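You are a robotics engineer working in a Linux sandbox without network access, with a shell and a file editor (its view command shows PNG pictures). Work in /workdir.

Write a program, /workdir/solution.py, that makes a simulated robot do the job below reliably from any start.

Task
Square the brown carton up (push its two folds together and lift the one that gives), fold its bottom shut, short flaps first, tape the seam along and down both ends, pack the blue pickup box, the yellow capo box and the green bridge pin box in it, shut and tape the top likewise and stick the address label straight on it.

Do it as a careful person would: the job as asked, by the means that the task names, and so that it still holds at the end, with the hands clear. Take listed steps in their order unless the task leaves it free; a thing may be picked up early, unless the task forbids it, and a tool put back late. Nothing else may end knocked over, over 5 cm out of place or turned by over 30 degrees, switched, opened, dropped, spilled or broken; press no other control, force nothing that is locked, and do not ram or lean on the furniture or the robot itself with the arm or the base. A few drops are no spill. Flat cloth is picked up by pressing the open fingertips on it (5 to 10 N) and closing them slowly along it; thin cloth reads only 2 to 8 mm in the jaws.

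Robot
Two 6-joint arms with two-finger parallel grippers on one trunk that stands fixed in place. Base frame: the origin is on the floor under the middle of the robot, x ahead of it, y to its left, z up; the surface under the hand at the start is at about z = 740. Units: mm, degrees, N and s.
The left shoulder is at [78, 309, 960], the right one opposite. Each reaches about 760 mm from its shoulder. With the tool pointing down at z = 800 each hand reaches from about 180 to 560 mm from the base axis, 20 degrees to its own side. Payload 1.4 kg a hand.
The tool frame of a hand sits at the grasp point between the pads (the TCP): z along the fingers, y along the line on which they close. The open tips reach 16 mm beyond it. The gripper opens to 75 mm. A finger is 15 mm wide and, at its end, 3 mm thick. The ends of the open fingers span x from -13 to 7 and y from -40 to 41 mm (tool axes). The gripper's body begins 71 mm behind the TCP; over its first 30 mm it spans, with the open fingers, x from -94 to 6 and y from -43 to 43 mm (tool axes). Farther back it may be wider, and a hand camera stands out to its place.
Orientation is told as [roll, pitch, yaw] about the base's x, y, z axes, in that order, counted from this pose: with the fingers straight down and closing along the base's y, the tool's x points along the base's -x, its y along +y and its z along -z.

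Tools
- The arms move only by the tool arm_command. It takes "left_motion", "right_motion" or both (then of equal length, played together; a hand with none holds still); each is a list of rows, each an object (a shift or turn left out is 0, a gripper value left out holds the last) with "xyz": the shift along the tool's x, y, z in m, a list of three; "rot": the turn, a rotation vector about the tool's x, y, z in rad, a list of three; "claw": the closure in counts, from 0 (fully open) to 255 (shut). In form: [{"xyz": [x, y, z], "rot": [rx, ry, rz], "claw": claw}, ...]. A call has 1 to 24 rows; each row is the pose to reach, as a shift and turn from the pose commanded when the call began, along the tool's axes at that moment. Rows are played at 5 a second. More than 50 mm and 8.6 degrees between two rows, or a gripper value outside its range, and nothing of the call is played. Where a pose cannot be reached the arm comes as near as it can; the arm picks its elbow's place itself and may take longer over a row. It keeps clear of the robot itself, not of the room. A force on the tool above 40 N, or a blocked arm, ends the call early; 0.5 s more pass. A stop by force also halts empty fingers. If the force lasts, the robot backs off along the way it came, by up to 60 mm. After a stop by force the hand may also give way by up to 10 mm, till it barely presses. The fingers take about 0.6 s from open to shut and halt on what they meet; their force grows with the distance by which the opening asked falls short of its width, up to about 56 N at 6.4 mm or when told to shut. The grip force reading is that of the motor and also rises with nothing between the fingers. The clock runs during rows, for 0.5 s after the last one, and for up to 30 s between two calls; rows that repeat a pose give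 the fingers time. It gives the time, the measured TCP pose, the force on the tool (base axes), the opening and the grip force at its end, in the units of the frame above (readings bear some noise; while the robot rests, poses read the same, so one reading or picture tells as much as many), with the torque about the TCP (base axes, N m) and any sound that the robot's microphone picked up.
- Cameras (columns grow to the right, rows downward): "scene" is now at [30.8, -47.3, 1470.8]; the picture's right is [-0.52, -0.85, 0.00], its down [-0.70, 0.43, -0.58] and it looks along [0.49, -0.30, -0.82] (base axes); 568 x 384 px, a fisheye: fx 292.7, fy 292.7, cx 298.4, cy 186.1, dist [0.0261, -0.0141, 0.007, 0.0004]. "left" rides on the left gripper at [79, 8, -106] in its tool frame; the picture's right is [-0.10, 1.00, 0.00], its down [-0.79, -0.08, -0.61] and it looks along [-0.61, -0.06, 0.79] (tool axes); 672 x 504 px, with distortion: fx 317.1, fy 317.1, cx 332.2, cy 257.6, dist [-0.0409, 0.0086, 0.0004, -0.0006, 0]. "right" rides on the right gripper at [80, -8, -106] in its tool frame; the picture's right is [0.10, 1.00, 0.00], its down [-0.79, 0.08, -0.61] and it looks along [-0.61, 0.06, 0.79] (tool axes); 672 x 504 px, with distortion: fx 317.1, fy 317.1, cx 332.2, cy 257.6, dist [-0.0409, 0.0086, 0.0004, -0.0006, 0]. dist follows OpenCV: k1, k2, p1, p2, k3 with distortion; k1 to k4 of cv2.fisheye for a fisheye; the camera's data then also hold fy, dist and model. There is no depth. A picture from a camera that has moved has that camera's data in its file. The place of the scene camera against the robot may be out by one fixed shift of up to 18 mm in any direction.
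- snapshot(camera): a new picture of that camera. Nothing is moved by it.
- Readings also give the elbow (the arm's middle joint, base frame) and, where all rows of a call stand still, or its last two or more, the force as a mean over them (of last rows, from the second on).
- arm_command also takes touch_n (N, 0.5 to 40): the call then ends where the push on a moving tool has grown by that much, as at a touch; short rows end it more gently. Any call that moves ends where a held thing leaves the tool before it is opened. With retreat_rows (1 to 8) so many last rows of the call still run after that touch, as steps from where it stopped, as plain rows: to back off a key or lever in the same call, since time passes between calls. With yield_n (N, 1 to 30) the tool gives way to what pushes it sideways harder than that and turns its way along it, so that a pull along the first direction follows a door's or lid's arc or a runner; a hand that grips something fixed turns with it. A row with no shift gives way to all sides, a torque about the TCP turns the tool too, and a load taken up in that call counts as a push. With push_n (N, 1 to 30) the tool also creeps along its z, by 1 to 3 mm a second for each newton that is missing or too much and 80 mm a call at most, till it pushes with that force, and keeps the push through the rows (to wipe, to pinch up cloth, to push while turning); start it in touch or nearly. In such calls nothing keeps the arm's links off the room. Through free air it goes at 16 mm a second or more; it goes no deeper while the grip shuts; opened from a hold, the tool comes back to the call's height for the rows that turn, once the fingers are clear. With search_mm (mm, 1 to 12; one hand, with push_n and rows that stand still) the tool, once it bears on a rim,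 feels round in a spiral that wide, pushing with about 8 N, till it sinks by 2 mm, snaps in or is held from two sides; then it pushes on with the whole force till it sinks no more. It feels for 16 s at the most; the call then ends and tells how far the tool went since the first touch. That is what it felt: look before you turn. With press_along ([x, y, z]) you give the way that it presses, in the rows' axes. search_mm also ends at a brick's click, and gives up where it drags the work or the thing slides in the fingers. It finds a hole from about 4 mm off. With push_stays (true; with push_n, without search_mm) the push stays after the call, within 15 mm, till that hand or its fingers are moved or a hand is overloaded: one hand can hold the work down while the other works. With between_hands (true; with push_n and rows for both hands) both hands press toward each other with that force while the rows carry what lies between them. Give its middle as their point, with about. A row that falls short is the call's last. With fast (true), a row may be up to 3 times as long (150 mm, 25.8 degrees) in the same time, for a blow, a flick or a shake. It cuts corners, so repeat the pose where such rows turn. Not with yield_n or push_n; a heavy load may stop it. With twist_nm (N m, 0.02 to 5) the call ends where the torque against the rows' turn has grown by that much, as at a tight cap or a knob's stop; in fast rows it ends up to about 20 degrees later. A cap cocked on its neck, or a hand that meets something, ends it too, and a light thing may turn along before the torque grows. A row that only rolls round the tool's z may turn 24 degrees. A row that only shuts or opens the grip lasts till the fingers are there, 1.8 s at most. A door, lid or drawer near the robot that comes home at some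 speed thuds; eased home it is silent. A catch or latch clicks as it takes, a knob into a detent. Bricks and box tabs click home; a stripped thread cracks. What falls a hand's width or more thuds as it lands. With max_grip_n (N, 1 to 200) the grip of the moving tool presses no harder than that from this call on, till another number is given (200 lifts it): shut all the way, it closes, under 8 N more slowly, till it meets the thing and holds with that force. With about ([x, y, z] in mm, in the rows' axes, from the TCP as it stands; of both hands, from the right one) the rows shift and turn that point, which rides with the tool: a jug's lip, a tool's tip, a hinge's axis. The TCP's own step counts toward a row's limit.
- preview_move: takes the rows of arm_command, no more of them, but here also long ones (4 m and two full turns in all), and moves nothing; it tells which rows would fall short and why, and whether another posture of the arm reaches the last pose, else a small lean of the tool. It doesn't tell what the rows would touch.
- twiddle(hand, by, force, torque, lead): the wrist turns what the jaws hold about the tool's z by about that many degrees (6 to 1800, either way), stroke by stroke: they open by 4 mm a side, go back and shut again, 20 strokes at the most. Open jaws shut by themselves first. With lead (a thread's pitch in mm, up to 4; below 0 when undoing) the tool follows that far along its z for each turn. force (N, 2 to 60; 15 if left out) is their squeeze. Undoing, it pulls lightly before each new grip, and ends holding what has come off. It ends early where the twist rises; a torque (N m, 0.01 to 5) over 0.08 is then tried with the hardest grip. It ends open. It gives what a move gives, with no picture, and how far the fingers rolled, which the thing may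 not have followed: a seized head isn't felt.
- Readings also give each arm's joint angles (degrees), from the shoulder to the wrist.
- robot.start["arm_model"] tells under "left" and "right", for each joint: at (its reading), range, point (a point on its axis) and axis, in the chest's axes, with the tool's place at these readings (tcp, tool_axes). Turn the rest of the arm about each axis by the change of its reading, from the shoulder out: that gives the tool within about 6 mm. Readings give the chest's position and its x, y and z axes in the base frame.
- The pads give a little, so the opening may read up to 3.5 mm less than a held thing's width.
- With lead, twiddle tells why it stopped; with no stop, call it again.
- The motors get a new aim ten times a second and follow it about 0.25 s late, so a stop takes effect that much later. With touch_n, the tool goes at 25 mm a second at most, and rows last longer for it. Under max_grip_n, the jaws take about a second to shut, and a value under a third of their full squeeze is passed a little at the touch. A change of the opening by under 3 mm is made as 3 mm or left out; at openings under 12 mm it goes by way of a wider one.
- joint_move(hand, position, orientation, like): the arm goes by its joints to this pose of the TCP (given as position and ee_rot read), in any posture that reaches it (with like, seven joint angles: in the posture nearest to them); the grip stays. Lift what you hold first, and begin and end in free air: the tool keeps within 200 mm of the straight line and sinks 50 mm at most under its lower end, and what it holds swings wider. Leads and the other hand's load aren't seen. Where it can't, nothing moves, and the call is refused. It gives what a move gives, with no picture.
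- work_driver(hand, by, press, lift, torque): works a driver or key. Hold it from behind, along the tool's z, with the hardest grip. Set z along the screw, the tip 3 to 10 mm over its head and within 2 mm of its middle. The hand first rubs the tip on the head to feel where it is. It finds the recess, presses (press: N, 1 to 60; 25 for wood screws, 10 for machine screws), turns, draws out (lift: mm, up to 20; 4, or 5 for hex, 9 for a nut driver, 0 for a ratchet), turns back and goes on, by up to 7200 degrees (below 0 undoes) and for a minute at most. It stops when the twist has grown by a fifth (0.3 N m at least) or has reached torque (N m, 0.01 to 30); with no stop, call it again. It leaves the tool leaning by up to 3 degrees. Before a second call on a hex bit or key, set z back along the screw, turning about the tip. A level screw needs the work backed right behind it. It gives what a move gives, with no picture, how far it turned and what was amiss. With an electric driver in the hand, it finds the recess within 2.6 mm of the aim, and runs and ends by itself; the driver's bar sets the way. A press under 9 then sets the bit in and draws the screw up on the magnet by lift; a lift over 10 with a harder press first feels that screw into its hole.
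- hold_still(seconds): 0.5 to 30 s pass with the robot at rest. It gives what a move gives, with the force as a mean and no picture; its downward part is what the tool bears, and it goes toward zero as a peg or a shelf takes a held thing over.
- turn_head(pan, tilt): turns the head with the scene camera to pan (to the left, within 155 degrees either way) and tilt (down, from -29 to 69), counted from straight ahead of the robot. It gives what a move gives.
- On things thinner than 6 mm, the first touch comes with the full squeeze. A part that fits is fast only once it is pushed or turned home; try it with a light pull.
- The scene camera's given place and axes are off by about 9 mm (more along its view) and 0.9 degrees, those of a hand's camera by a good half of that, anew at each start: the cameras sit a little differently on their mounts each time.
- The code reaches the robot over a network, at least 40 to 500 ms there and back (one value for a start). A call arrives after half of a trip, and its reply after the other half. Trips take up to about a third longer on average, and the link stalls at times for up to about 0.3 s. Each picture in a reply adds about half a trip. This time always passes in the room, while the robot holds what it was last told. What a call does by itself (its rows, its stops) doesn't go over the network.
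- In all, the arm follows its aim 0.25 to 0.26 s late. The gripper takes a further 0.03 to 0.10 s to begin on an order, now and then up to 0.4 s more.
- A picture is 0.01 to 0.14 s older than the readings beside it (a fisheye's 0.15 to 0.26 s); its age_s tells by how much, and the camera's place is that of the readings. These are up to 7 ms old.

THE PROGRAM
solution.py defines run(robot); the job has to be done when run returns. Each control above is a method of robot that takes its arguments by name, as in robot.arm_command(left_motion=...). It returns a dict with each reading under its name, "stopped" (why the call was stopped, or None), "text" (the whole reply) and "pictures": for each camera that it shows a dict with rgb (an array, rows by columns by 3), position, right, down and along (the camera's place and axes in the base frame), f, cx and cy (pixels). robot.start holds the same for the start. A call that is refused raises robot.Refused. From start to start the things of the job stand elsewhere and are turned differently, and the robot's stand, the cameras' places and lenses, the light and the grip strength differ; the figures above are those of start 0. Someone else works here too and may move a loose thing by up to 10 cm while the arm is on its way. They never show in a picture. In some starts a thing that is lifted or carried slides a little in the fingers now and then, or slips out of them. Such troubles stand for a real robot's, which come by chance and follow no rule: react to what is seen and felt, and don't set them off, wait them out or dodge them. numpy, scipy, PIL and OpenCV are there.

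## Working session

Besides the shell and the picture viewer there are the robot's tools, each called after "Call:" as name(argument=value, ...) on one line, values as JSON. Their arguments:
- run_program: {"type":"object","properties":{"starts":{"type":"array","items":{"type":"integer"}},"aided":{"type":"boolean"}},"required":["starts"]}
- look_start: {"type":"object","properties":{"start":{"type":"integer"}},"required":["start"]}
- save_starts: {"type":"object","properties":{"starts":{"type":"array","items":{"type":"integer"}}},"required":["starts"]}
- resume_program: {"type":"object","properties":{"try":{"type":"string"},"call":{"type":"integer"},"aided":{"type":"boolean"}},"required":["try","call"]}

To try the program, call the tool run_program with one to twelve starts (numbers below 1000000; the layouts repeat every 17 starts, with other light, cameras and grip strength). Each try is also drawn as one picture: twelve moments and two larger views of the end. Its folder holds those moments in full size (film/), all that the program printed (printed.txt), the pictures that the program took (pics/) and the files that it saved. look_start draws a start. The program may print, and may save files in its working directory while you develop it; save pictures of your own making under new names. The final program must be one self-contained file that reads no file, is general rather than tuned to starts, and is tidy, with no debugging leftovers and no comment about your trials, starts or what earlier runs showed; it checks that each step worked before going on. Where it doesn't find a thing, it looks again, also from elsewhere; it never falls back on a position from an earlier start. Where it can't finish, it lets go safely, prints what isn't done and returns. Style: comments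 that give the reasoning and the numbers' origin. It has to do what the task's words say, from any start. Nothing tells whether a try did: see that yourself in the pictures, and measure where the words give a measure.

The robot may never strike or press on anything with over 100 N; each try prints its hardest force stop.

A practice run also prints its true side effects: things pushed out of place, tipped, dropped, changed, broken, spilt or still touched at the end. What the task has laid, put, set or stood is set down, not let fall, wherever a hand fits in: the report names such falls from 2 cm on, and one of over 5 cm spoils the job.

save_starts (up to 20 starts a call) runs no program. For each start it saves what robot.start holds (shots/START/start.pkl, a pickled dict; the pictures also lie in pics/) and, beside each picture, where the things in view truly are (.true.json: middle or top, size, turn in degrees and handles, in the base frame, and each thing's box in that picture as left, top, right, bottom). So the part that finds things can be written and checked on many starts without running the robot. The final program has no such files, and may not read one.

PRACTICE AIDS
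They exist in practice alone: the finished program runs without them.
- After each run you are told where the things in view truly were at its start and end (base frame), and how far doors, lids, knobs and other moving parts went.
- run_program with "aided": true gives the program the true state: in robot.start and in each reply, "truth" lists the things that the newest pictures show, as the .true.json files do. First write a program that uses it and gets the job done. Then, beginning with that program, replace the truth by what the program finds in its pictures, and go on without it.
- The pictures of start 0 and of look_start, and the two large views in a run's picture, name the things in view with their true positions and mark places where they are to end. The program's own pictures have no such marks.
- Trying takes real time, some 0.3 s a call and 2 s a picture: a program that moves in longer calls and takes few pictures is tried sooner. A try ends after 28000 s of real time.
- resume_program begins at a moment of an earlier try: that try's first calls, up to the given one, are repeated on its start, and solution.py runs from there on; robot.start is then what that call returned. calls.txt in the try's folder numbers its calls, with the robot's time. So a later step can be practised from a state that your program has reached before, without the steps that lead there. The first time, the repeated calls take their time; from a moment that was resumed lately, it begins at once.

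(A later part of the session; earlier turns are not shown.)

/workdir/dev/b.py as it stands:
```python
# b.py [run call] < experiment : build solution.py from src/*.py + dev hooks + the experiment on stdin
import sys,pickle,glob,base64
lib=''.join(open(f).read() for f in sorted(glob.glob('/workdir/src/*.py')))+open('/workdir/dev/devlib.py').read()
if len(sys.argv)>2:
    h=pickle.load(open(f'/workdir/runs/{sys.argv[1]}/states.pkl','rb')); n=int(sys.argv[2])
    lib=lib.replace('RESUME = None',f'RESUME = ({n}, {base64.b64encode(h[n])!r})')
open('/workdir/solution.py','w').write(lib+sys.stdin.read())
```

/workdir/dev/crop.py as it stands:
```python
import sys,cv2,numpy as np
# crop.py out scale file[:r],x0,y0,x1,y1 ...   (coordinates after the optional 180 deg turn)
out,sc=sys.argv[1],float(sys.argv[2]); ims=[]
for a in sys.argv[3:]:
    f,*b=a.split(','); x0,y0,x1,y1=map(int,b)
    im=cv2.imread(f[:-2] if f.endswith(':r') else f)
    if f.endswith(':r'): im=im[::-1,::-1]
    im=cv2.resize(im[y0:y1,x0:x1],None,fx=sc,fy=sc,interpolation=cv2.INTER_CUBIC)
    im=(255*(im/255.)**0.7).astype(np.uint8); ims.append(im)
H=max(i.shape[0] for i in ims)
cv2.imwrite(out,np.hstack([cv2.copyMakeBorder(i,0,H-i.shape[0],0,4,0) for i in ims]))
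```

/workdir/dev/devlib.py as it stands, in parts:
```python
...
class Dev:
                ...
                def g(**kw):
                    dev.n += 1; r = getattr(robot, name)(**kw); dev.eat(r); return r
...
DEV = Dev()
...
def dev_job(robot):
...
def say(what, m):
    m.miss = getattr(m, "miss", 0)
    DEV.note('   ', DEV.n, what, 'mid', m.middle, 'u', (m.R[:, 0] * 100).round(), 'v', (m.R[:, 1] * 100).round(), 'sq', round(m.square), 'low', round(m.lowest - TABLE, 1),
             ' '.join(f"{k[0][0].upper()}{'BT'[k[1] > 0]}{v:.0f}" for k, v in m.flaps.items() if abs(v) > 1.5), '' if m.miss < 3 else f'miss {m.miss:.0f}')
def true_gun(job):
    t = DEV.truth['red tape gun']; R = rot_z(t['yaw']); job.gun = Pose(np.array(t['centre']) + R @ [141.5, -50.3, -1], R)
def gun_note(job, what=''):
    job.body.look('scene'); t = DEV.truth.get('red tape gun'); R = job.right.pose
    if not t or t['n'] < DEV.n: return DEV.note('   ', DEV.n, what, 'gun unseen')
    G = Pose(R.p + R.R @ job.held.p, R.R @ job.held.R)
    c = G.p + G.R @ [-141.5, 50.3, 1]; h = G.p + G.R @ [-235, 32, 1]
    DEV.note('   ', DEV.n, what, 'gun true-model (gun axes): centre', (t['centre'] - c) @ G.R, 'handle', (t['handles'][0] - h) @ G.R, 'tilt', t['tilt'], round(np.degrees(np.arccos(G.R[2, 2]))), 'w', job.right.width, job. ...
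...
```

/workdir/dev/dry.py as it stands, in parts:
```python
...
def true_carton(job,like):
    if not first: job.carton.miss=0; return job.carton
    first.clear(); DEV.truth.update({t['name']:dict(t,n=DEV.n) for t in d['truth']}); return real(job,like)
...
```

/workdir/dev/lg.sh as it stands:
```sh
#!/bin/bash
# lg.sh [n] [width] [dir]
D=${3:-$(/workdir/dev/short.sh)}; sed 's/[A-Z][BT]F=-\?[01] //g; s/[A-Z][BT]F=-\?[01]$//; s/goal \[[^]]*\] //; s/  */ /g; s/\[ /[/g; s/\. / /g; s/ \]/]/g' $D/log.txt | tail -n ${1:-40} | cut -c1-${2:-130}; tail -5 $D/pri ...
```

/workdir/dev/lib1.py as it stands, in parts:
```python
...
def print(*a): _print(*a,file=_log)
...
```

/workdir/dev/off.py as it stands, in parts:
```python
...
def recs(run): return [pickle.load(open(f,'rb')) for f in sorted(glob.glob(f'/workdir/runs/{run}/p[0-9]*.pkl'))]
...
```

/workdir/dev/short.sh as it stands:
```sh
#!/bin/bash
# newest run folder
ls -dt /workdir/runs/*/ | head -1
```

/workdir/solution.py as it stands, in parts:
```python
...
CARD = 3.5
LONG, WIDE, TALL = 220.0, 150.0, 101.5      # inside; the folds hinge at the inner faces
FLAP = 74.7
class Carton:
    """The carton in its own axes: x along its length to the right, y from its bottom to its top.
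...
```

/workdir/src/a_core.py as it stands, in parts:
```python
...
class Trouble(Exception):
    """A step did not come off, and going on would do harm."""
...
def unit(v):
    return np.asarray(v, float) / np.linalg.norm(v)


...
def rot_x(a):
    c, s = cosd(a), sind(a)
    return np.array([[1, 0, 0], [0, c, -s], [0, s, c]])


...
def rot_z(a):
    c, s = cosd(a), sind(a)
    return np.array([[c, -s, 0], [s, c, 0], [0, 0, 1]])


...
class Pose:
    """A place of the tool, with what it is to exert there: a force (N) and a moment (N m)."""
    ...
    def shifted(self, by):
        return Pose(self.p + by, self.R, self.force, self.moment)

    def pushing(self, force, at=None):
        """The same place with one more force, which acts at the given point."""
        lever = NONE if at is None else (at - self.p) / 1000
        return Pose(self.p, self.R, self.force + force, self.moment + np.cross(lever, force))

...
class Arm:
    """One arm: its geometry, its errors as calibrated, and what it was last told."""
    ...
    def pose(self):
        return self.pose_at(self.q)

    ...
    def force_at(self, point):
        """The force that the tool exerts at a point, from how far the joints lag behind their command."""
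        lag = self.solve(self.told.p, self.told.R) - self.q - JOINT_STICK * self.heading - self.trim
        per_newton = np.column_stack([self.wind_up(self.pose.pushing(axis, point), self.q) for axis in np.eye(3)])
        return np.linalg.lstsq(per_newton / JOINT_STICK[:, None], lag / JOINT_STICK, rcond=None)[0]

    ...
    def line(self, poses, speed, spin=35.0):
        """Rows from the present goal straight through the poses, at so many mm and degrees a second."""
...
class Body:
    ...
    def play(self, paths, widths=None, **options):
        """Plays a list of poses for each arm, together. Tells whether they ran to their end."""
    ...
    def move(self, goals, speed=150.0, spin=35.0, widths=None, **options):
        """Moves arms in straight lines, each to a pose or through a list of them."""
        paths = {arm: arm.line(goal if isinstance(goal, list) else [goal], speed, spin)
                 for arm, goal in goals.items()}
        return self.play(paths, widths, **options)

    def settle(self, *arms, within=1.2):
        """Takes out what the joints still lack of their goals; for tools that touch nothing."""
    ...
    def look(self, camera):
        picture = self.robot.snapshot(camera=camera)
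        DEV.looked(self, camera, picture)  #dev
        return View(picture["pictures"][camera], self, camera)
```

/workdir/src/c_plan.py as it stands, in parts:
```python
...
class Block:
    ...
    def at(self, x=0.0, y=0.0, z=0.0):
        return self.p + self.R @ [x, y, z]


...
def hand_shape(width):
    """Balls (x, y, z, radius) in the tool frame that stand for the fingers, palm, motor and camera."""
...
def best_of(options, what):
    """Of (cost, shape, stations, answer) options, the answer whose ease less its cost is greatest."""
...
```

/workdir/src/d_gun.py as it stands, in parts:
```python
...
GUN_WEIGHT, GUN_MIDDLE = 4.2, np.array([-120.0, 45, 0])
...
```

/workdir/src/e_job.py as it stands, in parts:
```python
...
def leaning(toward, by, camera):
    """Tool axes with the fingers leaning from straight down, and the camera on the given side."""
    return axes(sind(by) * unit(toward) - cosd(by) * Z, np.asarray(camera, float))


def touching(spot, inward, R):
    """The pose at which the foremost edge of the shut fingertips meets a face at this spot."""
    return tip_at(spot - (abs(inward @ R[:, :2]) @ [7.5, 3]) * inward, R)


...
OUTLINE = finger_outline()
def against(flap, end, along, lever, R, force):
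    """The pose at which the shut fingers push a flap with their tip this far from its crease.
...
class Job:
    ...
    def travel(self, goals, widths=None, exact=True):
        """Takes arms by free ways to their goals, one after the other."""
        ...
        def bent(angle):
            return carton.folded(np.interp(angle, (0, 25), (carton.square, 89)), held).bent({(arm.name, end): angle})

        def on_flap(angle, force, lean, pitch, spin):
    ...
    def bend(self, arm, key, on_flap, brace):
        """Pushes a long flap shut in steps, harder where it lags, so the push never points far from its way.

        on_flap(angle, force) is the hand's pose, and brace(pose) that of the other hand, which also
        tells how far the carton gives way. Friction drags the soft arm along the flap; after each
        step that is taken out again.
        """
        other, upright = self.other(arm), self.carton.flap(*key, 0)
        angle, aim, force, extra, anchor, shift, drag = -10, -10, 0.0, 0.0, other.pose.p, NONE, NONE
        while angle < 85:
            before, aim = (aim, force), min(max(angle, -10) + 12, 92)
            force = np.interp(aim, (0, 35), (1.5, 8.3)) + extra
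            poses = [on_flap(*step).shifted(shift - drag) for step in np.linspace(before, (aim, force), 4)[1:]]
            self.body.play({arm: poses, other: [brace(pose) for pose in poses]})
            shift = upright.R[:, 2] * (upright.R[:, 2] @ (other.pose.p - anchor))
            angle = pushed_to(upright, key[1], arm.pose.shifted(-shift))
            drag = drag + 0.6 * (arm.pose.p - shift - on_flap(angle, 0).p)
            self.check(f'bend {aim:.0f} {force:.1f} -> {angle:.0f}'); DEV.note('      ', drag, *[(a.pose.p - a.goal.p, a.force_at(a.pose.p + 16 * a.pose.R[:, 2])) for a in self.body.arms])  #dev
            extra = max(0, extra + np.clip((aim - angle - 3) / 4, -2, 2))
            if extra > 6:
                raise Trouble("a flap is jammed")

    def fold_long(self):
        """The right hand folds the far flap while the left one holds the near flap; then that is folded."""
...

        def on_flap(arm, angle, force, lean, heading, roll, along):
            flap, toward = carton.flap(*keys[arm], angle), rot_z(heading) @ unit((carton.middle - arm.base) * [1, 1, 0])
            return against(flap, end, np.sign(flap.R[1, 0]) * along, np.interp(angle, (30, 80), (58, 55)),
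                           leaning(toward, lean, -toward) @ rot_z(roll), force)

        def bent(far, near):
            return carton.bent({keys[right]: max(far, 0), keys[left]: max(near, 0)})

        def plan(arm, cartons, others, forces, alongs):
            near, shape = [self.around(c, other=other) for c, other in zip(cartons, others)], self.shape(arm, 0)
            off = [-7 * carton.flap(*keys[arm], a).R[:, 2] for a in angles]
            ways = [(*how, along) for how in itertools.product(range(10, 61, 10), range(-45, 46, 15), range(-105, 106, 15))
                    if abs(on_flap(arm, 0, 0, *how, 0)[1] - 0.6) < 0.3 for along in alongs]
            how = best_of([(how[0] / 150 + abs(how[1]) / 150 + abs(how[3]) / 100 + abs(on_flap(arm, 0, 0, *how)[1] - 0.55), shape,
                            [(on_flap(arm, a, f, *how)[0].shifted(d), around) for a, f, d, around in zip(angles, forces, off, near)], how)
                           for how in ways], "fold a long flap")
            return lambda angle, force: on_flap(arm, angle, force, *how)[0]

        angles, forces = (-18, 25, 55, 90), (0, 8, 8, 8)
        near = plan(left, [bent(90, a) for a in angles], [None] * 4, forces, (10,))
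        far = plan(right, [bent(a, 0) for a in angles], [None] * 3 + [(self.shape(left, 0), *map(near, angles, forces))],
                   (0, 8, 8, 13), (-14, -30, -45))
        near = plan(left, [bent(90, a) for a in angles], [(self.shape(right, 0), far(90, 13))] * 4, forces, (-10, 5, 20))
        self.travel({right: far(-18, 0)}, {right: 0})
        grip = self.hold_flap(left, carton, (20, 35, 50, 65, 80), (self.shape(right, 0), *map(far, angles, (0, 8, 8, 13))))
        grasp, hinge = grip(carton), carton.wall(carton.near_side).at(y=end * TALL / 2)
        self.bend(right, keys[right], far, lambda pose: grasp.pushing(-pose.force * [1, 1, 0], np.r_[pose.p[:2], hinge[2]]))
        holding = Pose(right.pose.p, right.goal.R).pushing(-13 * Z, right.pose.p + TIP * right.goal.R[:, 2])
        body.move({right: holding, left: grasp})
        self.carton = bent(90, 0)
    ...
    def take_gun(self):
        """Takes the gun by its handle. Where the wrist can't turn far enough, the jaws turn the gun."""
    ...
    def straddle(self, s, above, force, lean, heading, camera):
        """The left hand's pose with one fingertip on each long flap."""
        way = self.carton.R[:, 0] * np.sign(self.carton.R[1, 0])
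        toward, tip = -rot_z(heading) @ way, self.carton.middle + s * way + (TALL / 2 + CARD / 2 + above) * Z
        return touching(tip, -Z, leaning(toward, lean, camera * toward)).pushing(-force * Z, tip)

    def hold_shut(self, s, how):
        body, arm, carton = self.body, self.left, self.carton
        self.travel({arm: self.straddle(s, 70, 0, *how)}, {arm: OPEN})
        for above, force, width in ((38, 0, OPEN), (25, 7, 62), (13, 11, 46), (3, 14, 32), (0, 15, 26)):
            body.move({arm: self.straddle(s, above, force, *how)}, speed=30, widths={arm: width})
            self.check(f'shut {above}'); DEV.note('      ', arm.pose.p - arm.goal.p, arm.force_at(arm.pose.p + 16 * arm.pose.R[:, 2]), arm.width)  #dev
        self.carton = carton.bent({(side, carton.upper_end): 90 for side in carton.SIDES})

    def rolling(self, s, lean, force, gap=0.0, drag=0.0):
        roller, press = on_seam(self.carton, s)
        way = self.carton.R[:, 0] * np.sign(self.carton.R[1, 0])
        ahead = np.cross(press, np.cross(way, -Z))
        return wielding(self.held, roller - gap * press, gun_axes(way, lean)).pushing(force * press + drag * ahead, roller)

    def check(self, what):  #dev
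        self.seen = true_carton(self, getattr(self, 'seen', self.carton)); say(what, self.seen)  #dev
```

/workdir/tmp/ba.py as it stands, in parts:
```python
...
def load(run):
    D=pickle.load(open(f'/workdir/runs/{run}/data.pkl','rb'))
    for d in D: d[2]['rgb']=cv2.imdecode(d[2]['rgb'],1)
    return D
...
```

```bash
cd /workdir; python - <<'E'
s=open('src/e_job.py').read()
s=s.replace('''    def check(self, what):  #dev''','''    def steady(self, gun_poses, force):
        """The pose at which the left fingertips hold the carton down beside the seam, out of the gun's way."""
        arm, carton = self.left, self.carton
        way = carton.R[:, 0] * np.sign(carton.R[1, 0])
        radial = unit((carton.middle - arm.base) * [1, 1, 0])

        def pressing(above, force, s, w, lean, heading, roll):
            tip, toward = carton.middle + s * way + w * np.cross(way, Z) + (TALL / 2 + CARD / 2 + above) * Z, rot_z(heading) @ radial
            return touching(tip, -Z, leaning(toward, lean, -toward) @ rot_z(roll)).pushing(-force * Z, tip)

        shape, around = self.shape(arm, 0), self.around(other=(self.shape(self.right), *gun_poses))
        how = best_of([(abs(how[0] - 50) / 200 + abs(how[1]) / 200 + how[2] / 200 + abs(how[3]) / 300 + abs(how[4]) / 600, shape,
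                        [(pressing(0, force, *how), around), (pressing(25, 0, *how), around)], how)
                       for how in itertools.product((30, 60, 90), (48, 62), (55, 65, 75), range(-75, 1, 15), range(-90, 91, 45))],
                      "steady the carton")
        return lambda above, force: pressing(above, force, *how)

    def check(self, what):  #dev''')
open('src/e_job.py','w').write(s)
E
cat > tmp/e68.py <<'E'
def run(robot):
    job = dev_job(robot); DEV.quiet=True; b=job.body; L,R=b.arms
    job.carton = true_carton(job, Carton([338,-193,866],rot_z(-77)@rot_x(-90),88).bent({('right',-1):78,('left',-1):86})); true_gun(job)
    say('start',job.carton)
    job.fold_long()
    job.carton=true_carton(job,job.carton)
    job.take_gun(); gun_note(job)
    how=(52,0,-1)
    job.travel({R:job.rolling(-182,12,0,60)})
    job.hold_shut(60,how)
    job.carton=true_carton(job,job.carton)
    b.move({R:job.rolling(-182,12,0,15)}); b.settle(R); job.check('before')
    def note(w):
        job.check(w); p=R.pose.p+R.pose.R@job.held.p; g=R.goal.p+R.goal.R@job.held.p
        DEV.note('      roller',(p-job.seen.middle)@job.seen.R,'err',p-g,'F',R.force_at(p)-GUN_WEIGHT*Z,'w',R.width,L.pose.p-L.goal.p)
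    hold=L.goal
    def go(*steps,speed=30):
        rows=R.line([job.rolling(*s) for s in steps],speed)
        b.play({R:rows,L:[hold.pushing(-0.7*r.force*[1,1,0]) for r in rows]})
    go((-182,12,0,0),(-182,12,4,0),(-182,12,4,0),speed=15); note('pressed')
    go((-150,12,4,0,1)); note('up')
    go((-132,12,4,0,1),(-126,12,4,0,1),(-120,12,5,0,1),(-113,12,6,0,1),(-90,12,6,0,1),speed=20); note('edge')
    go((-40,12,6,0,1)); note('-40'); b.look('left')
    go((5,12,6,0,1)); note('5'); b.look('left')
    job.carton=true_carton(job,job.carton)
    b.move({L:job.straddle(60,0,0,*how)}); b.move({L:job.straddle(120,50,0,*how)}); note('left off')
    steps=[(5,12,6),(40,22,6),(75,34,6),(100,44,6),(113,48,5),(123,50,5),(133,50,4),(160,50,4),(187,50,4),(187,35,4)]
    press=job.steady([job.rolling(*s) for s in steps],11)
    job.travel({L:press(25,0)},{L:0})
    b.move({L:[press(0,0),press(0,11)]},speed=30); hold=L.goal; note('braced')
E
time python dev/dry.py 066_start11 161 < tmp/e68.py
```

```text
choose fold a long flap 1.0 0.61 [40, 0, -30, 10] 
choose fold a long flap 1.0 0.23 [30, 30, 30, -30] 
choose fold a long flap 1.0 0.58 [50, 0, -30, 5] 
route right 0.0 10 [13.  2.] 
choose hold a flap 1.0 1.0 [45, 20, 18] 
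route left 0.0 34 [13 13] 
route left 0.0 8 [12.  7.] 
dry turned 18
route right 0.0 26 [-8. 13.] [2, 12, 14, 15, 24, 31, 32, 25, 24, 32, 43, 56, 66, 61, 57, 56, 58, 63, 71, 69, 61, 54, 49, 41, 33, 30]
  room [('right', 4)]
  room [('right', 4)]
  room [('right', 4)]
  room [('right', 4)]
  room [('right', 4)]
  room [('right', 4)]
route right 0.0 31 [13 13] 
route left 0.0 8 [13 13] 
choose steady the carton -6.21 -7.4 [90, 62, 75, -45, -90] station 0/2 room 21 q [26. 54. 71.  6. 23. 51.] gap 2.5 block 16 [ 463.8 -194.4  917. ] ball [7.  7.5 4.3 0. ]
TROUBLE no way to steady the carton
real	0m4.658s
user	0m4.586s
sys	0m0.240s
```

```bash
cd /workdir; python - <<'E'
s=open('tmp/e68.py').read()
s=s[:s.index("    go((-182,12,0,0)")]+'''    go((-182,12,0,0),(-182,12,1.5,0),(-182,12,1.5,0),speed=15); note('pressed 1.5')
    go((-160,12,1.5,0,0)); note('up 1.5')
    go((-160,12,3,0,0),(-138,12,3,0,0)); note('up 3')
    go((-132,12,4,0,1),(-126,12,4,0,1),(-120,12,5,0,1),(-113,12,6,0,1),(-90,12,5,0,0),speed=20); note('edge')
    go((-90,12,3),(-60,12,3)); note('3N')
    go((-60,12,1.5),(-30,12,1.5)); note('1.5N')
    go((-30,12,5),(5,12,5)); note('5'); b.look('left')
    for lean,f in ((-25,3),(-42,2),(-50,2),(-56,2),(-56,5),(-62,5),(-62,9)):
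        go((5,lean,f),(5,lean,f)); note(f'lean {lean} {f}'); b.look('left')
    go((5,-50,0,40),(5,0,0,60)); note('off'); b.look('left')
'''
open('tmp/e68b.py','w').write(s)
E
time python dev/dry.py 066_start11 161 < tmp/e68b.py | tail
```

```text
route right 0.0 26 [-8. 13.] [2, 12, 14, 15, 24, 31, 32, 25, 24, 32, 43, 56, 66, 61, 57, 56, 58, 63, 71, 69, 61, 54, 49, 41, 33, 30]
  room [('right', 4)]
  room [('right', 4)]
  room [('right', 4)]
  room [('right', 4)]
  room [('right', 4)]
  room [('right', 4)]
route right 0.0 31 [13 13] 
route left 0.0 8 [13 13] 
dry ok 76.8 s
real	0m3.456s
user	0m3.566s
sys	0m0.032s
```

Call:
resume_program(try="066_start11", call=161, aided=true)

```text
start 11: the program crashed; ended at 280 s after 23 calls; force stops 0; side effects: order carton front bottom is still touched; picture: runs/068_start11/film.png
truly, at the start (base frame, mm): brown carton middle [386.0, -157.0, 742.0], turned -86.0 degrees; blue pickup box middle [261.0, 81.0, 758.0], turned 111.0 degrees; brown carton inside top [342.0, -160.0, 818.0], turned -86.0 degrees; yellow capo box middle [411.0, 72.0, 754.0], turned 136.0 degrees; green bridge pin box middle [453.0, 190.0, 753.0], turned 128.0 degrees; address label middle [584.0, 97.0, 815.0], turned -85.0 degrees; knurled brass nut middle [256.0, 400.0, 756.0], turned -90.0 degrees; chrome dome knob middle [310.0, 410.0, 749.0], turned -90.0 degrees; knurled brass nut middle [256.0, 350.0, 756.0], turned -90.0 degrees; new potentiometer middle [363.0, 417.0, 758.0], turned -90.0 degrees; chrome dome knob middle [310.0, 350.0, 749.0], turned -90.0 degrees; nut rail middle [256.0, 350.0, 747.0], turned -90.0 degrees; brown carton left bottom flap middle [299.0, -128.0, 748.0], turned to 0.0 degrees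 (shut 90.0, open 0.0); brown carton front bottom flap middle [298.0, -163.0, 742.0], turned to 0.0 degrees (shut 90.0, open 0.0); new potentiometer middle [363.0, 349.0, 758.0], turned -90.0 degrees; knurled brass nut middle [256.0, 300.0, 756.0], turned -90.0 degrees
truly, at the end (base frame, mm): brown carton middle [400.0, -193.0, 869.0], turned -72.0 degrees; blue pickup box middle [261.0, 81.0, 758.0], turned 111.0 degrees; yellow capo box middle [411.0, 72.0, 754.0], turned 136.0 degrees; green bridge pin box middle [453.0, 190.0, 753.0], turned 128.0 degrees; brown carton front bottom flap middle [392.0, -196.0, 957.0], turned to -3.1 degrees (shut 90.0, open 0.0); brown carton right bottom flap middle [495.0, -243.0, 917.0], turned to 96.2 degrees (shut 90.0, open 0.0); brown carton left bottom flap middle [447.0, -104.0, 916.0], turned to 96.3 degrees (shut 90.0, open 0.0); brown carton back bottom flap middle [526.0, -159.0, 963.0], turned to 25.9 degrees (shut 90.0, open 0.0); brown carton right wall middle [508.0, -279.0, 874.0], turned to 87.7 degrees (shut 90.0, open 0.0); brown carton left wall middle [440.0, -66.0, 874.0], turned to 87.7 degrees (shut 90.0, open 0.0); brown carton back wall middle [548.0, -152.0, 879.0], turned to 92.3 degrees (shut 90.0, open 0.0); brown carton front top flap middle [406.0, -191.0, 780.0], turned to 0.8 degrees (shut 90.0, open 0.0); brown carton right top flap middle [514.0, -277.0, 789.0], turned to -0.0 degrees (shut 90.0, open 0.0); brown carton left top flap middle [445.0, -65.0, 789.0], turned to 1.1 degrees (shut 90.0, open 0.0); carton leaflet middle [679.0, -207.0, 873.0], turned -87.0 degrees; red tape gun middle [420.0, -524.0, 769.0], turned 2.0 degrees
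truly, parts that move: brown carton left bottom flap turns from 90 (shut) to 0 (open) degrees: 0 at the start, 0 to 96.6 on the way, 96.3 at the end; brown carton front bottom flap turns from 90 (shut) to 0 (open) degrees: 0 at the start, -3.6 to 4.7 on the way, -3.1 at the end; brown carton left wall turns from 90 (shut) to 0 (open) degrees: 87.4 at the start, 87.4 to 88.9 on the way, 87.7 at the end; brown carton back bottom flap turns from 90 (shut) to 0 (open) degrees: -5.8 at the start, -5.8 to 28.4 on the way, 25.9 at the end; brown carton back wall turns from 90 (shut) to 0 (open) degrees: 92.6 at the start, 92 to 92.6 on the way, 92.3 at the end; brown carton right bottom flap turns from 90 (shut) to 0 (open) degrees: 96.3 at the start, 96.2 to 96.3 on the way, 96.2 at the end; brown carton left top flap turns from 90 (shut) to 0 (open) degrees: 1.1 at the start, 1.1 to 1.1 on the way, 1.1 at the end; brown carton front top flap turns from 90 (shut) to 0 (open) degrees: 1 at the start, -3.3 to 1.9 on the way, 0.8 at the end
Traceback (most recent call last):
  File "solution.py", line 1402, in run
    job.fold_long()
    ~~~~~~~~~~~~~^^
  File "solution.py", line 1214, in fold_long
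    self.bend(right, keys[right], far, lambda pose: grasp.pushing(-pose.force * [1, 1, 0], np.r_[pose.p[:2], hinge[2]]))
    ~~~~~~~~~^^^^^^^^^^^^^^^^^^^^^^^^^^^^^^^^^^^^^^^^^^^^^^^^^^^^^^^^^^^^^^^^^^^^^^^^^^^^^^^^^^^^^^^^^^^^^^^^^^^^^^^^^^^
  File "solution.py", line 1173, in bend
    self.body.play({arm: poses, other: [brace(pose) for pose in poses]})
    ~~~~~~~~~~~~~~^^^^^^^^^^^^^^^^^^^^^^^^^^^^^^^^^^^^^^^^^^^^^^^^^^^^^^
  File "solution.py", line 275, in play
    raise Trouble(f"the {arm.name} arm cannot reach")
<run_path>.Trouble: the right arm cannot reach
```

```bash
cd /workdir; dev/lg.sh 200 150 | grep -v 'route\|choose' | sed 's/array//g; s/ v \[[^]]*\]//; s/RB9. //; s/LB9. //; s/sq 8. low [0-9.]* //' | awk '/bend|shut/{print; getline; next}1' | cut -c1-120
```

```text
 162 start mid [424.8 -199.9 866.2] u [22 -97 -0.] BB-6 
 176 bend 2 1.9 -> 5 mid [428.3 -198.3 869] u [23 -97 0.] BB5 
 178 bend 17 4.7 -> 20 mid [428.1 -199.6 871.8] u [22 -98 0.] FB3 FT-3 BB16 
 180 bend 32 7.7 -> 30 mid [424.6 -201.3 873.4] u [20 -98 0.] FB5 BB21 
 182 bend 42 8.3 -> 33 mid [422.5 -201.7 872.3] u [20 -98 -0.] FB4 FT2 BB24 
 184 bend 45 9.7 -> -90 mid [467.9 -177.6 872.1] u [24 -97 -2.] sq 88 low -1.0 FB-3 BB28 miss 10
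dry unreachable [(1, 3, ([611.1, -196.6, 948.5]), ([204., 150., 206., 117., 208., 151.]))]
    self.body.play({arm: poses, other: [brace(pose) for pose in poses]})
    ~~~~~~~~~~~~~~^^^^^^^^^^^^^^^^^^^^^^^^^^^^^^^^^^^^^^^^^^^^^^^^^^^^^^
  File "solution.py", line 275, in play
    raise Trouble(f"the {arm.name} arm cannot reach")
<run_path>.Trouble: the right arm cannot reach
```

```bash
cd /workdir; dev/lg.sh 200 250 | sed 's/array//g' | head -24; cd runs/068_start11; python ../../dev/crop.py ../../tmp/a.png 2.2 v178s.jpg,190,70,400,290 v182s.jpg,190,70,400,290 v184s.jpg,190,70,400,290; tail -5 calls.txt
```

```text
 162 start mid [424.8 -199.9 866.2] u [22 -97 -0.] v [0 0 -100.] sq 87 low 0.6 RB96 BB-6 LB97 
choose fold a long flap 1.0 0.61 [40, 0, -30, 10] 
choose fold a long flap 1.0 0.23 [30, 30, 30, -30] 
choose fold a long flap 1.0 0.58 [50, 0, -30, 5] 
route right 0.0 10 [13 2.] 
choose hold a flap 1.0 1.0 [45, 20, 18] 
route left 0.0 34 [13 13] 
 176 bend 2 1.9 -> 5 mid [428.3 -198.3 869] u [23 -97 0.] v [3 1 -100.] sq 88 low 0.9 RB96 BB5 LB96 
 [1.2 0.5 -3.1] (([0.8, 0.8, -0.3]), ([2.4, -0.3, -0.2])) (([0.4, 0.5, -4.7]), ([-2.1, -0.8, 0.7]))
 178 bend 17 4.7 -> 20 mid [428.1 -199.6 871.8] u [22 -98 0.] v [7 2 -100.] sq 88 low 0.7 FB3 FT-3 RB96 BB16 LB96 
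 [2.2 -0 -4.9] (([0.5, 0.8, -0.5]), ([5.4, 0.3, -0.4])) (([-1.8, -1.4, -6.9]), ([-3.8, -0.9, -0.6]))
 180 bend 32 7.7 -> 30 mid [424.6 -201.3 873.4] u [20 -98 0.] v [9 2 -100.] sq 89 low 0.9 FB5 RB96 BB21 LB96 
 [2.4 -0.6 -5.2] (([-1.6, -0.1, -1.3]), ([8.3, 1 , -0.4])) (([2.5, -1.1, -4.4]), ([-7.3, -1.7, -2.2]))
 182 bend 42 8.3 -> 33 mid [422.5 -201.7 872.3] u [20 -98 -0.] v [8 2 -100.] sq 89 low 0.8 FB4 FT2 RB96 BB24 LB96 
 [3.2 -1.2 -6.6] (([-2.9, -0.4, -0.9]), ([8.1, 0.9, -0.5])) (([9.7, -0.3, -2.8]), ([-8.5, -2.2, -2.9]))
 184 bend 45 9.7 -> -90 mid [467.9 -177.6 872.1] u [24 -97 -2.] v [7 4 -100.] sq 88 low -1.0 FB-3 RB96 BB28 LB96 miss 10
 [-88.1 -19.5 41.4] (([24.5, 10.8, 0.1]), ([4.8, 0.6, 0.1])) (([-30.5, -4.3, -17.5]), ([-3.8, -0.9, -3.6]))
dry unreachable [(1, 3, ([611.1, -196.6, 948.5]), ([204., 150., 206., 117., 208., 151.]))]
    self.body.play({arm: poses, other: [brace(pose) for pose in poses]})
    ~~~~~~~~~~~~~~^^^^^^^^^^^^^^^^^^^^^^^^^^^^^^^^^^^^^^^^^^^^^^^^^^^^^^
  File "solution.py", line 275, in play
    raise Trouble(f"the {arm.name} arm cannot reach")
<run_path>.Trouble: the right arm cannot reach
180 276.4 s snapshot
181 277.8 s arm_command
182 278.0 s snapshot
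183 279.5 s arm_command
184 279.7 s snapshot
```

View /workdir/tmp/a.png

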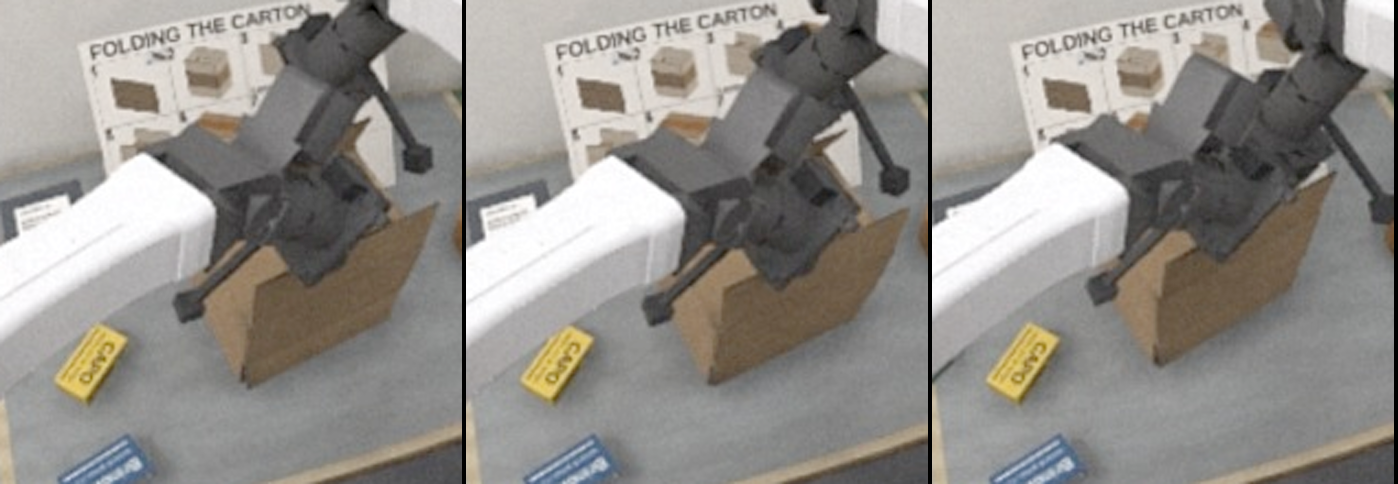

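```bash
cd /workdir
python - <<'E'
s=open('src/e_job.py').read()
a=s.index("        def on_flap(arm, angle, force, lean, heading, roll, along):"); b=s.index("        def bent(far, near):")
s=s[:a]+'''        def on_flap(arm, angle, force, lean, heading, roll, along, righted):
            flap, toward = carton.flap(*keys[arm], angle), rot_z(heading) @ unit((carton.middle - arm.base) * [1, 1, 0])
            lean, lever = (np.interp(angle, (35, 85), ends) for ends in ((lean, lean - righted), (51, 57)))
            return against(flap, end, np.sign(flap.R[1, 0]) * along, lever, leaning(toward, lean, -toward) @ rot_z(roll), force)

'''+s[b:]
a=s.index("            ways = [(*how, along) for how in"); b=s.index("            return lambda angle, force: on_flap(arm, angle, force, *how)[0]")
s=s[:a]+'''            slopes = {how: on_flap(arm, 0, 0, *how, 0, 0)[1]
                      for how in itertools.product(range(10, 61, 10), range(-45, 46, 15), range(-105, 106, 15))}
            ways = [(*how, *more) for how in slopes if 0.85 < slopes[how] < 1.35 for more in itertools.product(alongs, (0, 20))]
            how = best_of([(how[0] / 150 + abs(how[1]) / 150 + abs(how[3]) / 100 + how[4] / 200 + abs(slopes[how[:3]] - 1.1), shape,
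                            [(on_flap(arm, a, f, *how)[0].shifted(d), around) for a, f, d, around in zip(angles, forces, off, near)], how)
                           for how in ways], "fold a long flap")
            DEV.note('dry', 'slope', slopes[how[:3]])  #dev
'''+s[b:]
s=s.replace("angles, forces = (-18, 25, 55, 90), (0, 8, 8, 8)","angles, forces = (-18, 25, 55, 90), (0, 6, 8, 9)").replace("(0, 8, 8, 13)","(0, 6, 8, 13)")
s=s.replace("force = np.interp(aim, (0, 35), (1.5, 8.3)) + extra","force = np.interp(aim, (0, 35, 50), (1, 7.5, 8.5)) + extra")
s=s.replace("            if extra > 6:\n                raise Trouble(\"a flap is jammed\")","            if extra > 6 or angle < -30:\n                raise Trouble(\"a flap is jammed\")")
open('src/e_job.py','w').write(s)
E
time python dev/dry.py 066_start11 161 < tmp/e68b.py | grep -v room
```

```text
choose fold a long flap 1.0 0.51 [40, -15, -60, 10, 0] 
dry slope 1.1268402575350454
choose fold a long flap 0.8 -0.16 [30, 45, 105, -30, 0] 
dry slope 0.9396533057460008
choose fold a long flap 1.0 0.41 [40, -15, -60, 20, 0] 
dry slope 1.1268402575350454
route right 0.0 14 [13. -7.] [48, 46, 45, 45, 53, 64, 77, 94, 113, 81, 49, 23, 3, -6]
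choose hold a flap 1.0 0.85 [30, 20, 18] 
route left 0.0 35 [13 13] 
route left 0.0 11 [10. -5.] 
dry turned 18
route right 0.0 18 [12. 13.] 
route right 0.0 31 [13 13] 
route left 0.0 11 [ 9. 13.] 
dry ok 77.4 s
real	0m3.777s
user	0m3.907s
sys	0m0.024s
```

Call:
resume_program(try="066_start11", call=161, aided=true)

```text
start 11: the program crashed; ended at 286 s after 29 calls; force stops 0; side effects: order carton front bottom is still touched; picture: runs/069_start11/film.png
truly, at the start (base frame, mm): brown carton middle [386.0, -157.0, 742.0], turned -86.0 degrees; blue pickup box middle [261.0, 81.0, 758.0], turned 111.0 degrees; brown carton inside top [342.0, -160.0, 818.0], turned -86.0 degrees; yellow capo box middle [411.0, 72.0, 754.0], turned 136.0 degrees; green bridge pin box middle [453.0, 190.0, 753.0], turned 128.0 degrees; address label middle [584.0, 97.0, 815.0], turned -85.0 degrees; knurled brass nut middle [256.0, 400.0, 756.0], turned -90.0 degrees; chrome dome knob middle [310.0, 410.0, 749.0], turned -90.0 degrees; knurled brass nut middle [256.0, 350.0, 756.0], turned -90.0 degrees; new potentiometer middle [363.0, 417.0, 758.0], turned -90.0 degrees; chrome dome knob middle [310.0, 350.0, 749.0], turned -90.0 degrees; nut rail middle [256.0, 350.0, 747.0], turned -90.0 degrees; brown carton left bottom flap middle [299.0, -128.0, 748.0], turned to 0.0 degrees (shut 90.0, open 0.0); brown carton front bottom flap middle [298.0, -163.0, 742.0], turned to 0.0 degrees (shut 90.0, open 0.0); new potentiometer middle [363.0, 349.0, 758.0], turned -90.0 degrees; knurled brass nut middle [256.0, 300.0, 756.0], turned -90.0 degrees
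truly, at the end (base frame, mm): brown carton middle [382.0, -204.0, 867.0], turned -76.0 degrees; blue pickup box middle [261.0, 81.0, 758.0], turned 111.0 degrees; brown carton inside top [453.0, -186.0, 916.0], turned -76.0 degrees; yellow capo box middle [411.0, 72.0, 754.0], turned 136.0 degrees; address label middle [584.0, 97.0, 815.0], turned -85.0 degrees; brown carton front bottom flap middle [375.0, -206.0, 955.0], turned to -2.5 degrees (shut 90.0, open 0.0); brown carton right bottom flap middle [474.0, -260.0, 914.0], turned to 96.1 degrees (shut 90.0, open 0.0); brown carton back bottom flap middle [506.0, -179.0, 957.0], turned to 34.4 degrees (shut 90.0, open 0.0); brown carton left bottom flap middle [435.0, -117.0, 914.0], turned to 96.1 degrees (shut 90.0, open 0.0); brown carton back wall middle [532.0, -172.0, 876.0], turned to 92.2 degrees (shut 90.0, open 0.0); brown carton left wall middle [430.0, -79.0, 872.0], turned to 87.8 degrees (shut 90.0, open 0.0); brown carton front top flap middle [388.0, -202.0, 778.0], turned to 0.9 degrees (shut 90.0, open 0.0); brown carton back top flap middle [537.0, -170.0, 788.0], turned to 0.7 degrees (shut 90.0, open 0.0); brown carton left top flap middle [435.0, -78.0, 787.0], turned to 1.1 degrees (shut 90.0, open 0.0); carton leaflet middle [679.0, -207.0, 873.0], turned -87.0 degrees; red tape gun middle [420.0, -524.0, 769.0], turned 2.0 degrees
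truly, parts that move: brown carton left bottom flap turns from 90 (shut) to 0 (open) degrees: 0 at the start, 0 to 96.6 on the way, 96.1 at the end; brown carton front bottom flap turns from 90 (shut) to 0 (open) degrees: 0 at the start, -2.5 to 8.5 on the way, -2.5 at the end; brown carton left wall turns from 90 (shut) to 0 (open) degrees: 87.4 at the start, 87.4 to 89.6 on the way, 87.8 at the end; brown carton back bottom flap turns from 90 (shut) to 0 (open) degrees: -5.8 at the start, -5.8 to 35.6 on the way, 34.4 at the end; brown carton back wall turns from 90 (shut) to 0 (open) degrees: 92.6 at the start, 90.4 to 92.6 on the way, 92.2 at the end; brown carton right bottom flap turns from 90 (shut) to 0 (open) degrees: 96.3 at the start, 96.1 to 96.3 on the way, 96.1 at the end; brown carton left top flap turns from 90 (shut) to 0 (open) degrees: 1.1 at the start, 1.1 to 1.1 on the way, 1.1 at the end; brown carton front top flap turns from 90 (shut) to 0 (open) degrees: 1 at the start, -1.9 to 9.3 on the way, 0.9 at the end
Traceback (most recent call last):
  File "solution.py", line 1404, in run
    job.fold_long()
    ~~~~~~~~~~~~~^^
  File "solution.py", line 1216, in fold_long
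    self.bend(right, keys[right], far, lambda pose: grasp.pushing(-pose.force * [1, 1, 0], np.r_[pose.p[:2], hinge[2]]))
    ~~~~~~~~~^^^^^^^^^^^^^^^^^^^^^^^^^^^^^^^^^^^^^^^^^^^^^^^^^^^^^^^^^^^^^^^^^^^^^^^^^^^^^^^^^^^^^^^^^^^^^^^^^^^^^^^^^^^
  File "solution.py", line 1180, in bend
    raise Trouble("a flap is jammed")
<run_path>.Trouble: a flap is jammed
```

```bash
cd /workdir; dev/lg.sh 200 190 | grep -v 'route\|choose' | sed 's/array//g; s/RB9. //; s/LB9. //; s/sq 8. low [0-9.]* //' | awk '/shut/{print; getline; next}1' | cut -c1-130
```

```text
 162 start mid [424.8 -199.9 866.2] u [22 -97 -0.] v [0 0 -100.] BB-6 
dry slope 1.1268402575350454
dry slope 0.9396533057460008
dry slope 1.1268402575350454
 176 bend 2 1.4 -> 3 mid [428.2 -199.9 869] u [22 -98 -0.] v [4 1 -100.] BB2 
 [3.7 0.2 -4.1] (([0.2, -0.6, 4.4]), ([2.5, -1.7, -1.1])) (([3.3, -0.3, -6.3]), ([-0.8, -0.5, -0.1]))
 178 bend 15 3.8 -> 18 mid [426.3 -202.2 872.7] u [21 -98 -0.] v [8 2 -100.] FB4 FT-2 BB14 
 [6.8 -0.8 -7.5] (([-2.3, -1.6, 4.1]), ([4.9, -0.9, -1.1])) (([2.8, -2.9, -10]), ([-2.3, -0.4, -1.4]))
 180 bend 30 6.5 -> 32 mid [424.9 -202.5 877.3] u [18 -98 -0.] v [15 3 -99.] sq 90 low 0.9 FB8 BB26 
 [7.4 -1.2 -8.3] (([-4.6, -2.5, 2.5]), ([7 , 0.1, -0.6])) (([2.1, -2.8, -10.3]), ([-4.1, -1.1, -1.7]))
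 182 bend 44 8.1 -> 38 mid [421.9 -205.1 876.7] u [17 -98 -0.] v [15 3 -99.] FB8 FT3 BB30 
 [9 -3.7 -9] (([-6.4, -2.7, 2]), ([8.6, -0.2, -1.1])) (([15 , -4.3, -5.5]), ([-7.8, -1.8, -3.4]))
 184 bend 50 9.4 -> 39 mid [419.3 -205.9 875.2] u [17 -99 -0.] v [15 3 -99.] FB8 FT6 BB31 
 [11.3 -6.3 -10.4] (([-8.2, -3 , 1.4]), ([9 , 0 , -1.2])) (([20.6, -6.2, -5.3]), ([-8.3, -1.6, -4.8]))
 186 bend 51 11.2 -> 41 mid [417.9 -206.9 875] u [17 -99 0.] v [15 2 -99.] FB8 FT7 BB31 
 [13.4 -8.5 -11.7] (([-8.9, -3 , 0.9]), ([10.4, -0.3, -1.6])) (([23 , -8.2, -6.4]), ([-9.7, -1.8, -5.6]))
 188 bend 53 13.1 -> 45 mid [416.2 -207.5 873.6] u [17 -98 -0.] v [14 3 -99.] FB8 FT9 BB36 
 [15.9 -10.6 -13.8] (([-9.5, -2.6, 0.7]), ([11.6, -0.5, -1.9])) (([24.1, -10.5, -10.1]), ([-10.9, -1.8, -6.6]))
 190 bend 57 14.5 -> -90 mid [457 -187.8 871.4] u [24 -97 -0.] v [6 2 -100.] FB-2 BB34 
 [-85.7 -30.1 30.2] (([25.4, 9.3, 4.2]), ([6.3, 0 , -0.8])) (([-27.3, -13.9, -27.9]), ([-4.1, -0.3, -4.2]))
    self.bend(right, keys[right], far, lambda pose: grasp.pushing(-pose.force * [1, 1, 0], np.r_[pose.p[:2], hinge[2]]))
    ~~~~~~~~~^^^^^^^^^^^^^^^^^^^^^^^^^^^^^^^^^^^^^^^^^^^^^^^^^^^^^^^^^^^^^^^^^^^^^^^^^^^^^^^^^^^^^^^^^^^^^^^^^^^^^^^^^^^
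  File "solution.py", line 1180, in bend
    raise Trouble("a flap is jammed")
<run_path>.Trouble: a flap is jammed
```

```bash
cd /workdir; python -c "
import cv2
im=cv2.imread('runs/069_start11/film.png'); print(im.shape)
h=im.shape[0]
cv2.imwrite('tmp/a.png',im[int(h*0.58):])
"
```

```text
(1000, 1280, 3)
```

View /workdir/tmp/a.png

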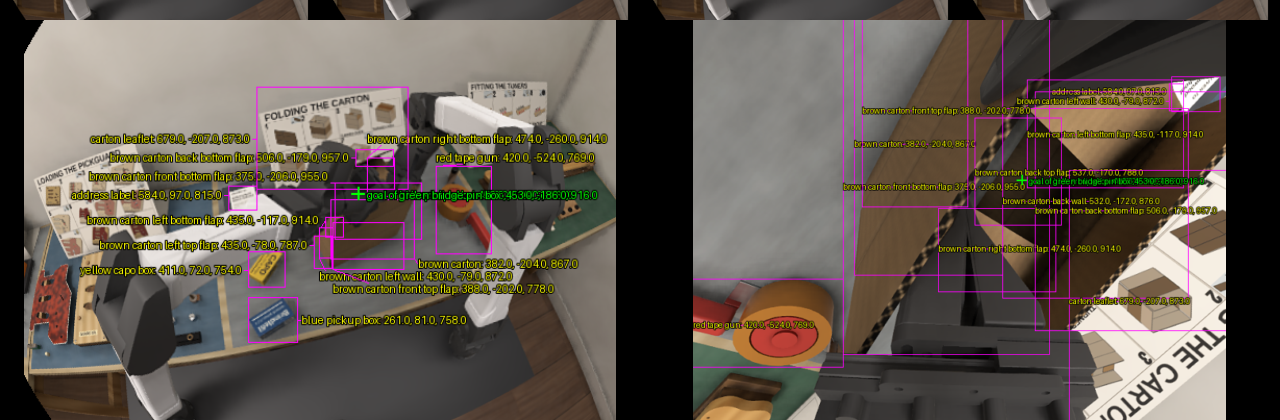

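```bash
cd /workdir; cat > tmp/tipon.py <<'E'
from off import *
run,side,armname=sys.argv[1:4]; n0,n1=map(int,sys.argv[4:6])
h=pickle.load(open(f'/workdir/runs/{run}/states.pkl','rb'))
like=Carton([338,-193,866],rot_z(-77)@rot_x(-90),88)
class J: pass
for d in recs(run):
    if not(n0<=d['n']<=n1) or d['cam']!='scene': continue
    job=J(); job.body=J(); job.body.look=lambda c:None
    DEV.n=d['n']; DEV.truth={t['name']:dict(t,n=d['n']) for t in d['truth']}
    like=true_carton(job,like)
    A=Arm(armname); s=pickle.loads(h[max(k for k in h if k<d['n'])])['arms'][armname=='right']
    for k,x in s.items(): setattr(A,k,Pose(**x[1]) if isinstance(x,tuple) and isinstance(x[0],str) else x)
    f=like.flap(side,-1); P=A.pose
    pts=(P.p+OUTLINE@P.R.T-f.at(y=FLAP/2))@f.R*[1,-1,1]
    on=pts[pts[:,1]<FLAP]; k=on[:,2].argmax() if len(on) else 0
    tip=(P.p+16*P.R[:,2]-f.at(y=FLAP/2))@f.R*[1,-1,1]
    hb=hand_shape(0); hp=(P.p+hb[:,:3]@P.R.T-f.p)@f.R; out=abs(hp)-f.half; g=np.linalg.norm(np.maximum(out,0),axis=1)+np.minimum(out.max(1),0)-hb[:,3]; g[hb[:,2]>-30]=999
    print(d['n'],round(like.flaps[side,-1]),'tip(along,lever,normal)',tip,'contact',on[k] if len(on) else None,'F',A.force_at(P.p+16*P.R[:,2])@f.R*[1,-1,1],'body gap',g.min().round(),hb[g.argmin()],'miss',round(like.miss,1))
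E
dev/py tmp/tipon.py 069_start11 back right 176 190; dev/py tmp/tipon.py 068_start11 back right 176 190;  dev/py tmp/tipon.py 067_start11 back right 176 193; dev/py tmp/tipon.py 066_start11 front left 172 185
```

```text
176 2 tip(along,lever,normal) [-30.6  37.4 -31.3] contact [-51.6  71.8   1.3] F [-0.3 -0.1  0.9] body gap 9.0 [-28.6 -26.4 -44.8   0. ] miss 0.9
178 14 tip(along,lever,normal) [-29.9  31.2 -18.1] contact [-51.2  72.9   3.9] F [ 0.1 -0.6  2.6] body gap 7.0 [-28.6 -26.4 -44.8   0. ] miss 1.0
180 26 tip(along,lever,normal) [-28.8  28.4  -3.8] contact [-50.5  74.5   5.3] F [-0.4  1.   4.4] body gap 7.0 [-28.6 -26.4 -44.8   0. ] miss 1.2
182 26 tip(along,lever,normal) [-30.   28.   -0.4] contact [-51.2  73.9  10.9] F [-0.4  1.9  8.5] body gap 2.0 [-28.6 -26.4 -44.8   0. ] miss 1.0
184 31 tip(along,lever,normal) [-29.8  27.5  -2.2] contact [-50.6  74.2   6.1] F [-0.2  1.6  9.6] body gap 6.0 [-28.6 -26.4 -44.8   0. ] miss 0.7
186 31 tip(along,lever,normal) [-28.9  27.7  -1. ] contact [-49.2  74.7   7.3] F [-0.1  2.  11.2] body gap 5.0 [-28.6 -26.4 -44.8   0. ] miss 0.9
188 36 tip(along,lever,normal) [-28.1  27.6  -0.6] contact [-23.9  31.2   4.7] F [ 0.1  2.9 12.6] body gap 8.0 [-28.6 -26.4 -44.8   0. ] miss 1.0
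190 34 tip(along,lever,normal) [-28.2  86.8  95.8] contact None F [ 0.7 -0.8  5.7] body gap 34.0 [-80.  33. -62.   0.] miss 0.8
176 5 tip(along,lever,normal) [-31.6  46.7 -18.4] contact [-58.5  74.4  -1.2] F [-0.3  1.   2.1] body gap 19.0 [  7.  -26.4 -44.8   0. ] miss 1.0
178 16 tip(along,lever,normal) [-31.1  43.5  -9. ] contact [-58.3  74.5   0.6] F [-0.   0.8  3.9] body gap 19.0 [  7.  -26.4 -44.8   0. ] miss 1.0
180 21 tip(along,lever,normal) [-30.6  42.8  -4.3] contact [-27.8  43.8   2.7] F [-0.2  1.4  7.7] body gap 20.0 [  7.  -26.4 -44.8   0. ] miss 1.1
182 24 tip(along,lever,normal) [-31.   42.2  -3.7] contact [-28.1  43.2   3.3] F [-0.4  1.6  9.1] body gap 19.0 [  7.  -26.4 -44.8   0. ] miss 1.3
184 24 tip(along,lever,normal) [-36.7  78.3 100.7] contact None F [ 0.3 -1.3  5.1] body gap 55.0 [-64.2 -26.4 -44.8   0. ] miss 0.8
179 2 tip(along,lever,normal) [-14.2  52.  -17.2] contact [-4.5 73.8  0.7] F [-0.   0.5  1.9] body gap 34.0 [  7.    0.  -44.8   0. ] miss 1.2
181 15 tip(along,lever,normal) [-12.7  48.1  -8.1] contact [-2.9 73.9  3. ] F [-0.1  1.2  3.8] body gap 34.0 [  7.    0.  -44.8   0. ] miss 0.9
183 21 tip(along,lever,normal) [-12.8  47.9  -4.2] contact [-3.5 73.7  4.4] F [-0.1  1.1  6.7] body gap 34.0 [  7.  -26.4 -44.8   0. ] miss 1.1
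185 24 tip(along,lever,normal) [-12.3  47.5  -4. ] contact [-2.6 74.4  4.5] F [-0.2  0.6  7.6] body gap 34.0 [  7.  -26.4 -44.8   0. ] miss 1.1
187 32 tip(along,lever,normal) [-13.1  47.   -5.1] contact [-12.4  48.7   2.3] F [-0.1  2.5  8.6] body gap 35.0 [  7.    0.  -44.8   0. ] miss 1.1
189 63 tip(along,lever,normal) [-12.9  63.9 -11.1] contact [-12.2  69.3  -5.8] F [-0.1  4.1  5.9] body gap 60.0 [  7.   26.4 -44.8   0. ] miss 1.1
191 81 tip(along,lever,normal) [-12.9  68.8  -6. ] contact [-17.9  74.   -3.5] F [-0.1  0.8  3.8] body gap 62.0 [  7.    0.  -44.8   0. ] miss 1.0
193 90 tip(along,lever,normal) [-14.4  66.9  -4.4] contact [-13.6  74.1  -2.4] F [-0.  -2.4  8. ] body gap 61.0 [  7.    0.  -44.8   0. ] miss 1.0
173 5 tip(along,lever,normal) [  2.9  66.7 -10.4] contact [-1.  74.  -0.2] F [ 3.1 -3.8  2.8] body gap 33.0 [  7.   26.4 -44.8   0. ] miss 1.2
175 16 tip(along,lever,normal) [ 2.2 65.1 -6.6] contact [-2.  74.1  2. ] F [ 2.8 -3.3  6.5] body gap 33.0 [  7.   26.4 -44.8   0. ] miss 1.2
177 39 tip(along,lever,normal) [ 1.1 63.8 -4.5] contact [-0.6 70.6  0.4] F [0.6 0.2 7.9] body gap 37.0 [  7.   26.4 -44.8   0. ] miss 1.0
179 65 tip(along,lever,normal) [-3.3 67.7 -3.1] contact [-6.4 60.9 -1.5] F [-0.4  2.4  7.2] body gap 40.0 [  7.   26.4 -44.8   0. ] miss 1.1
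181 83 tip(along,lever,normal) [-8.3 70.6 -5.5] contact [-11.5  64.7  -1.9] F [-0.9  2.6  6.5] body gap 39.0 [  7.   26.4 -44.8   0. ] miss 1.3
183 90 tip(along,lever,normal) [-11.2  71.9  -5.4] contact [-14.4  66.4  -1.1] F [0.  2.4 7. ] body gap 37.0 [  7.   26.4 -44.8   0. ] miss 1.1
185 90 tip(along,lever,normal) [-11.1  71.3  -4.7] contact [-14.2  65.9  -0.4] F [0.7 2.1 8.3] body gap 36.0 [  7.   26.4 -44.8   0. ] miss 1.1
```

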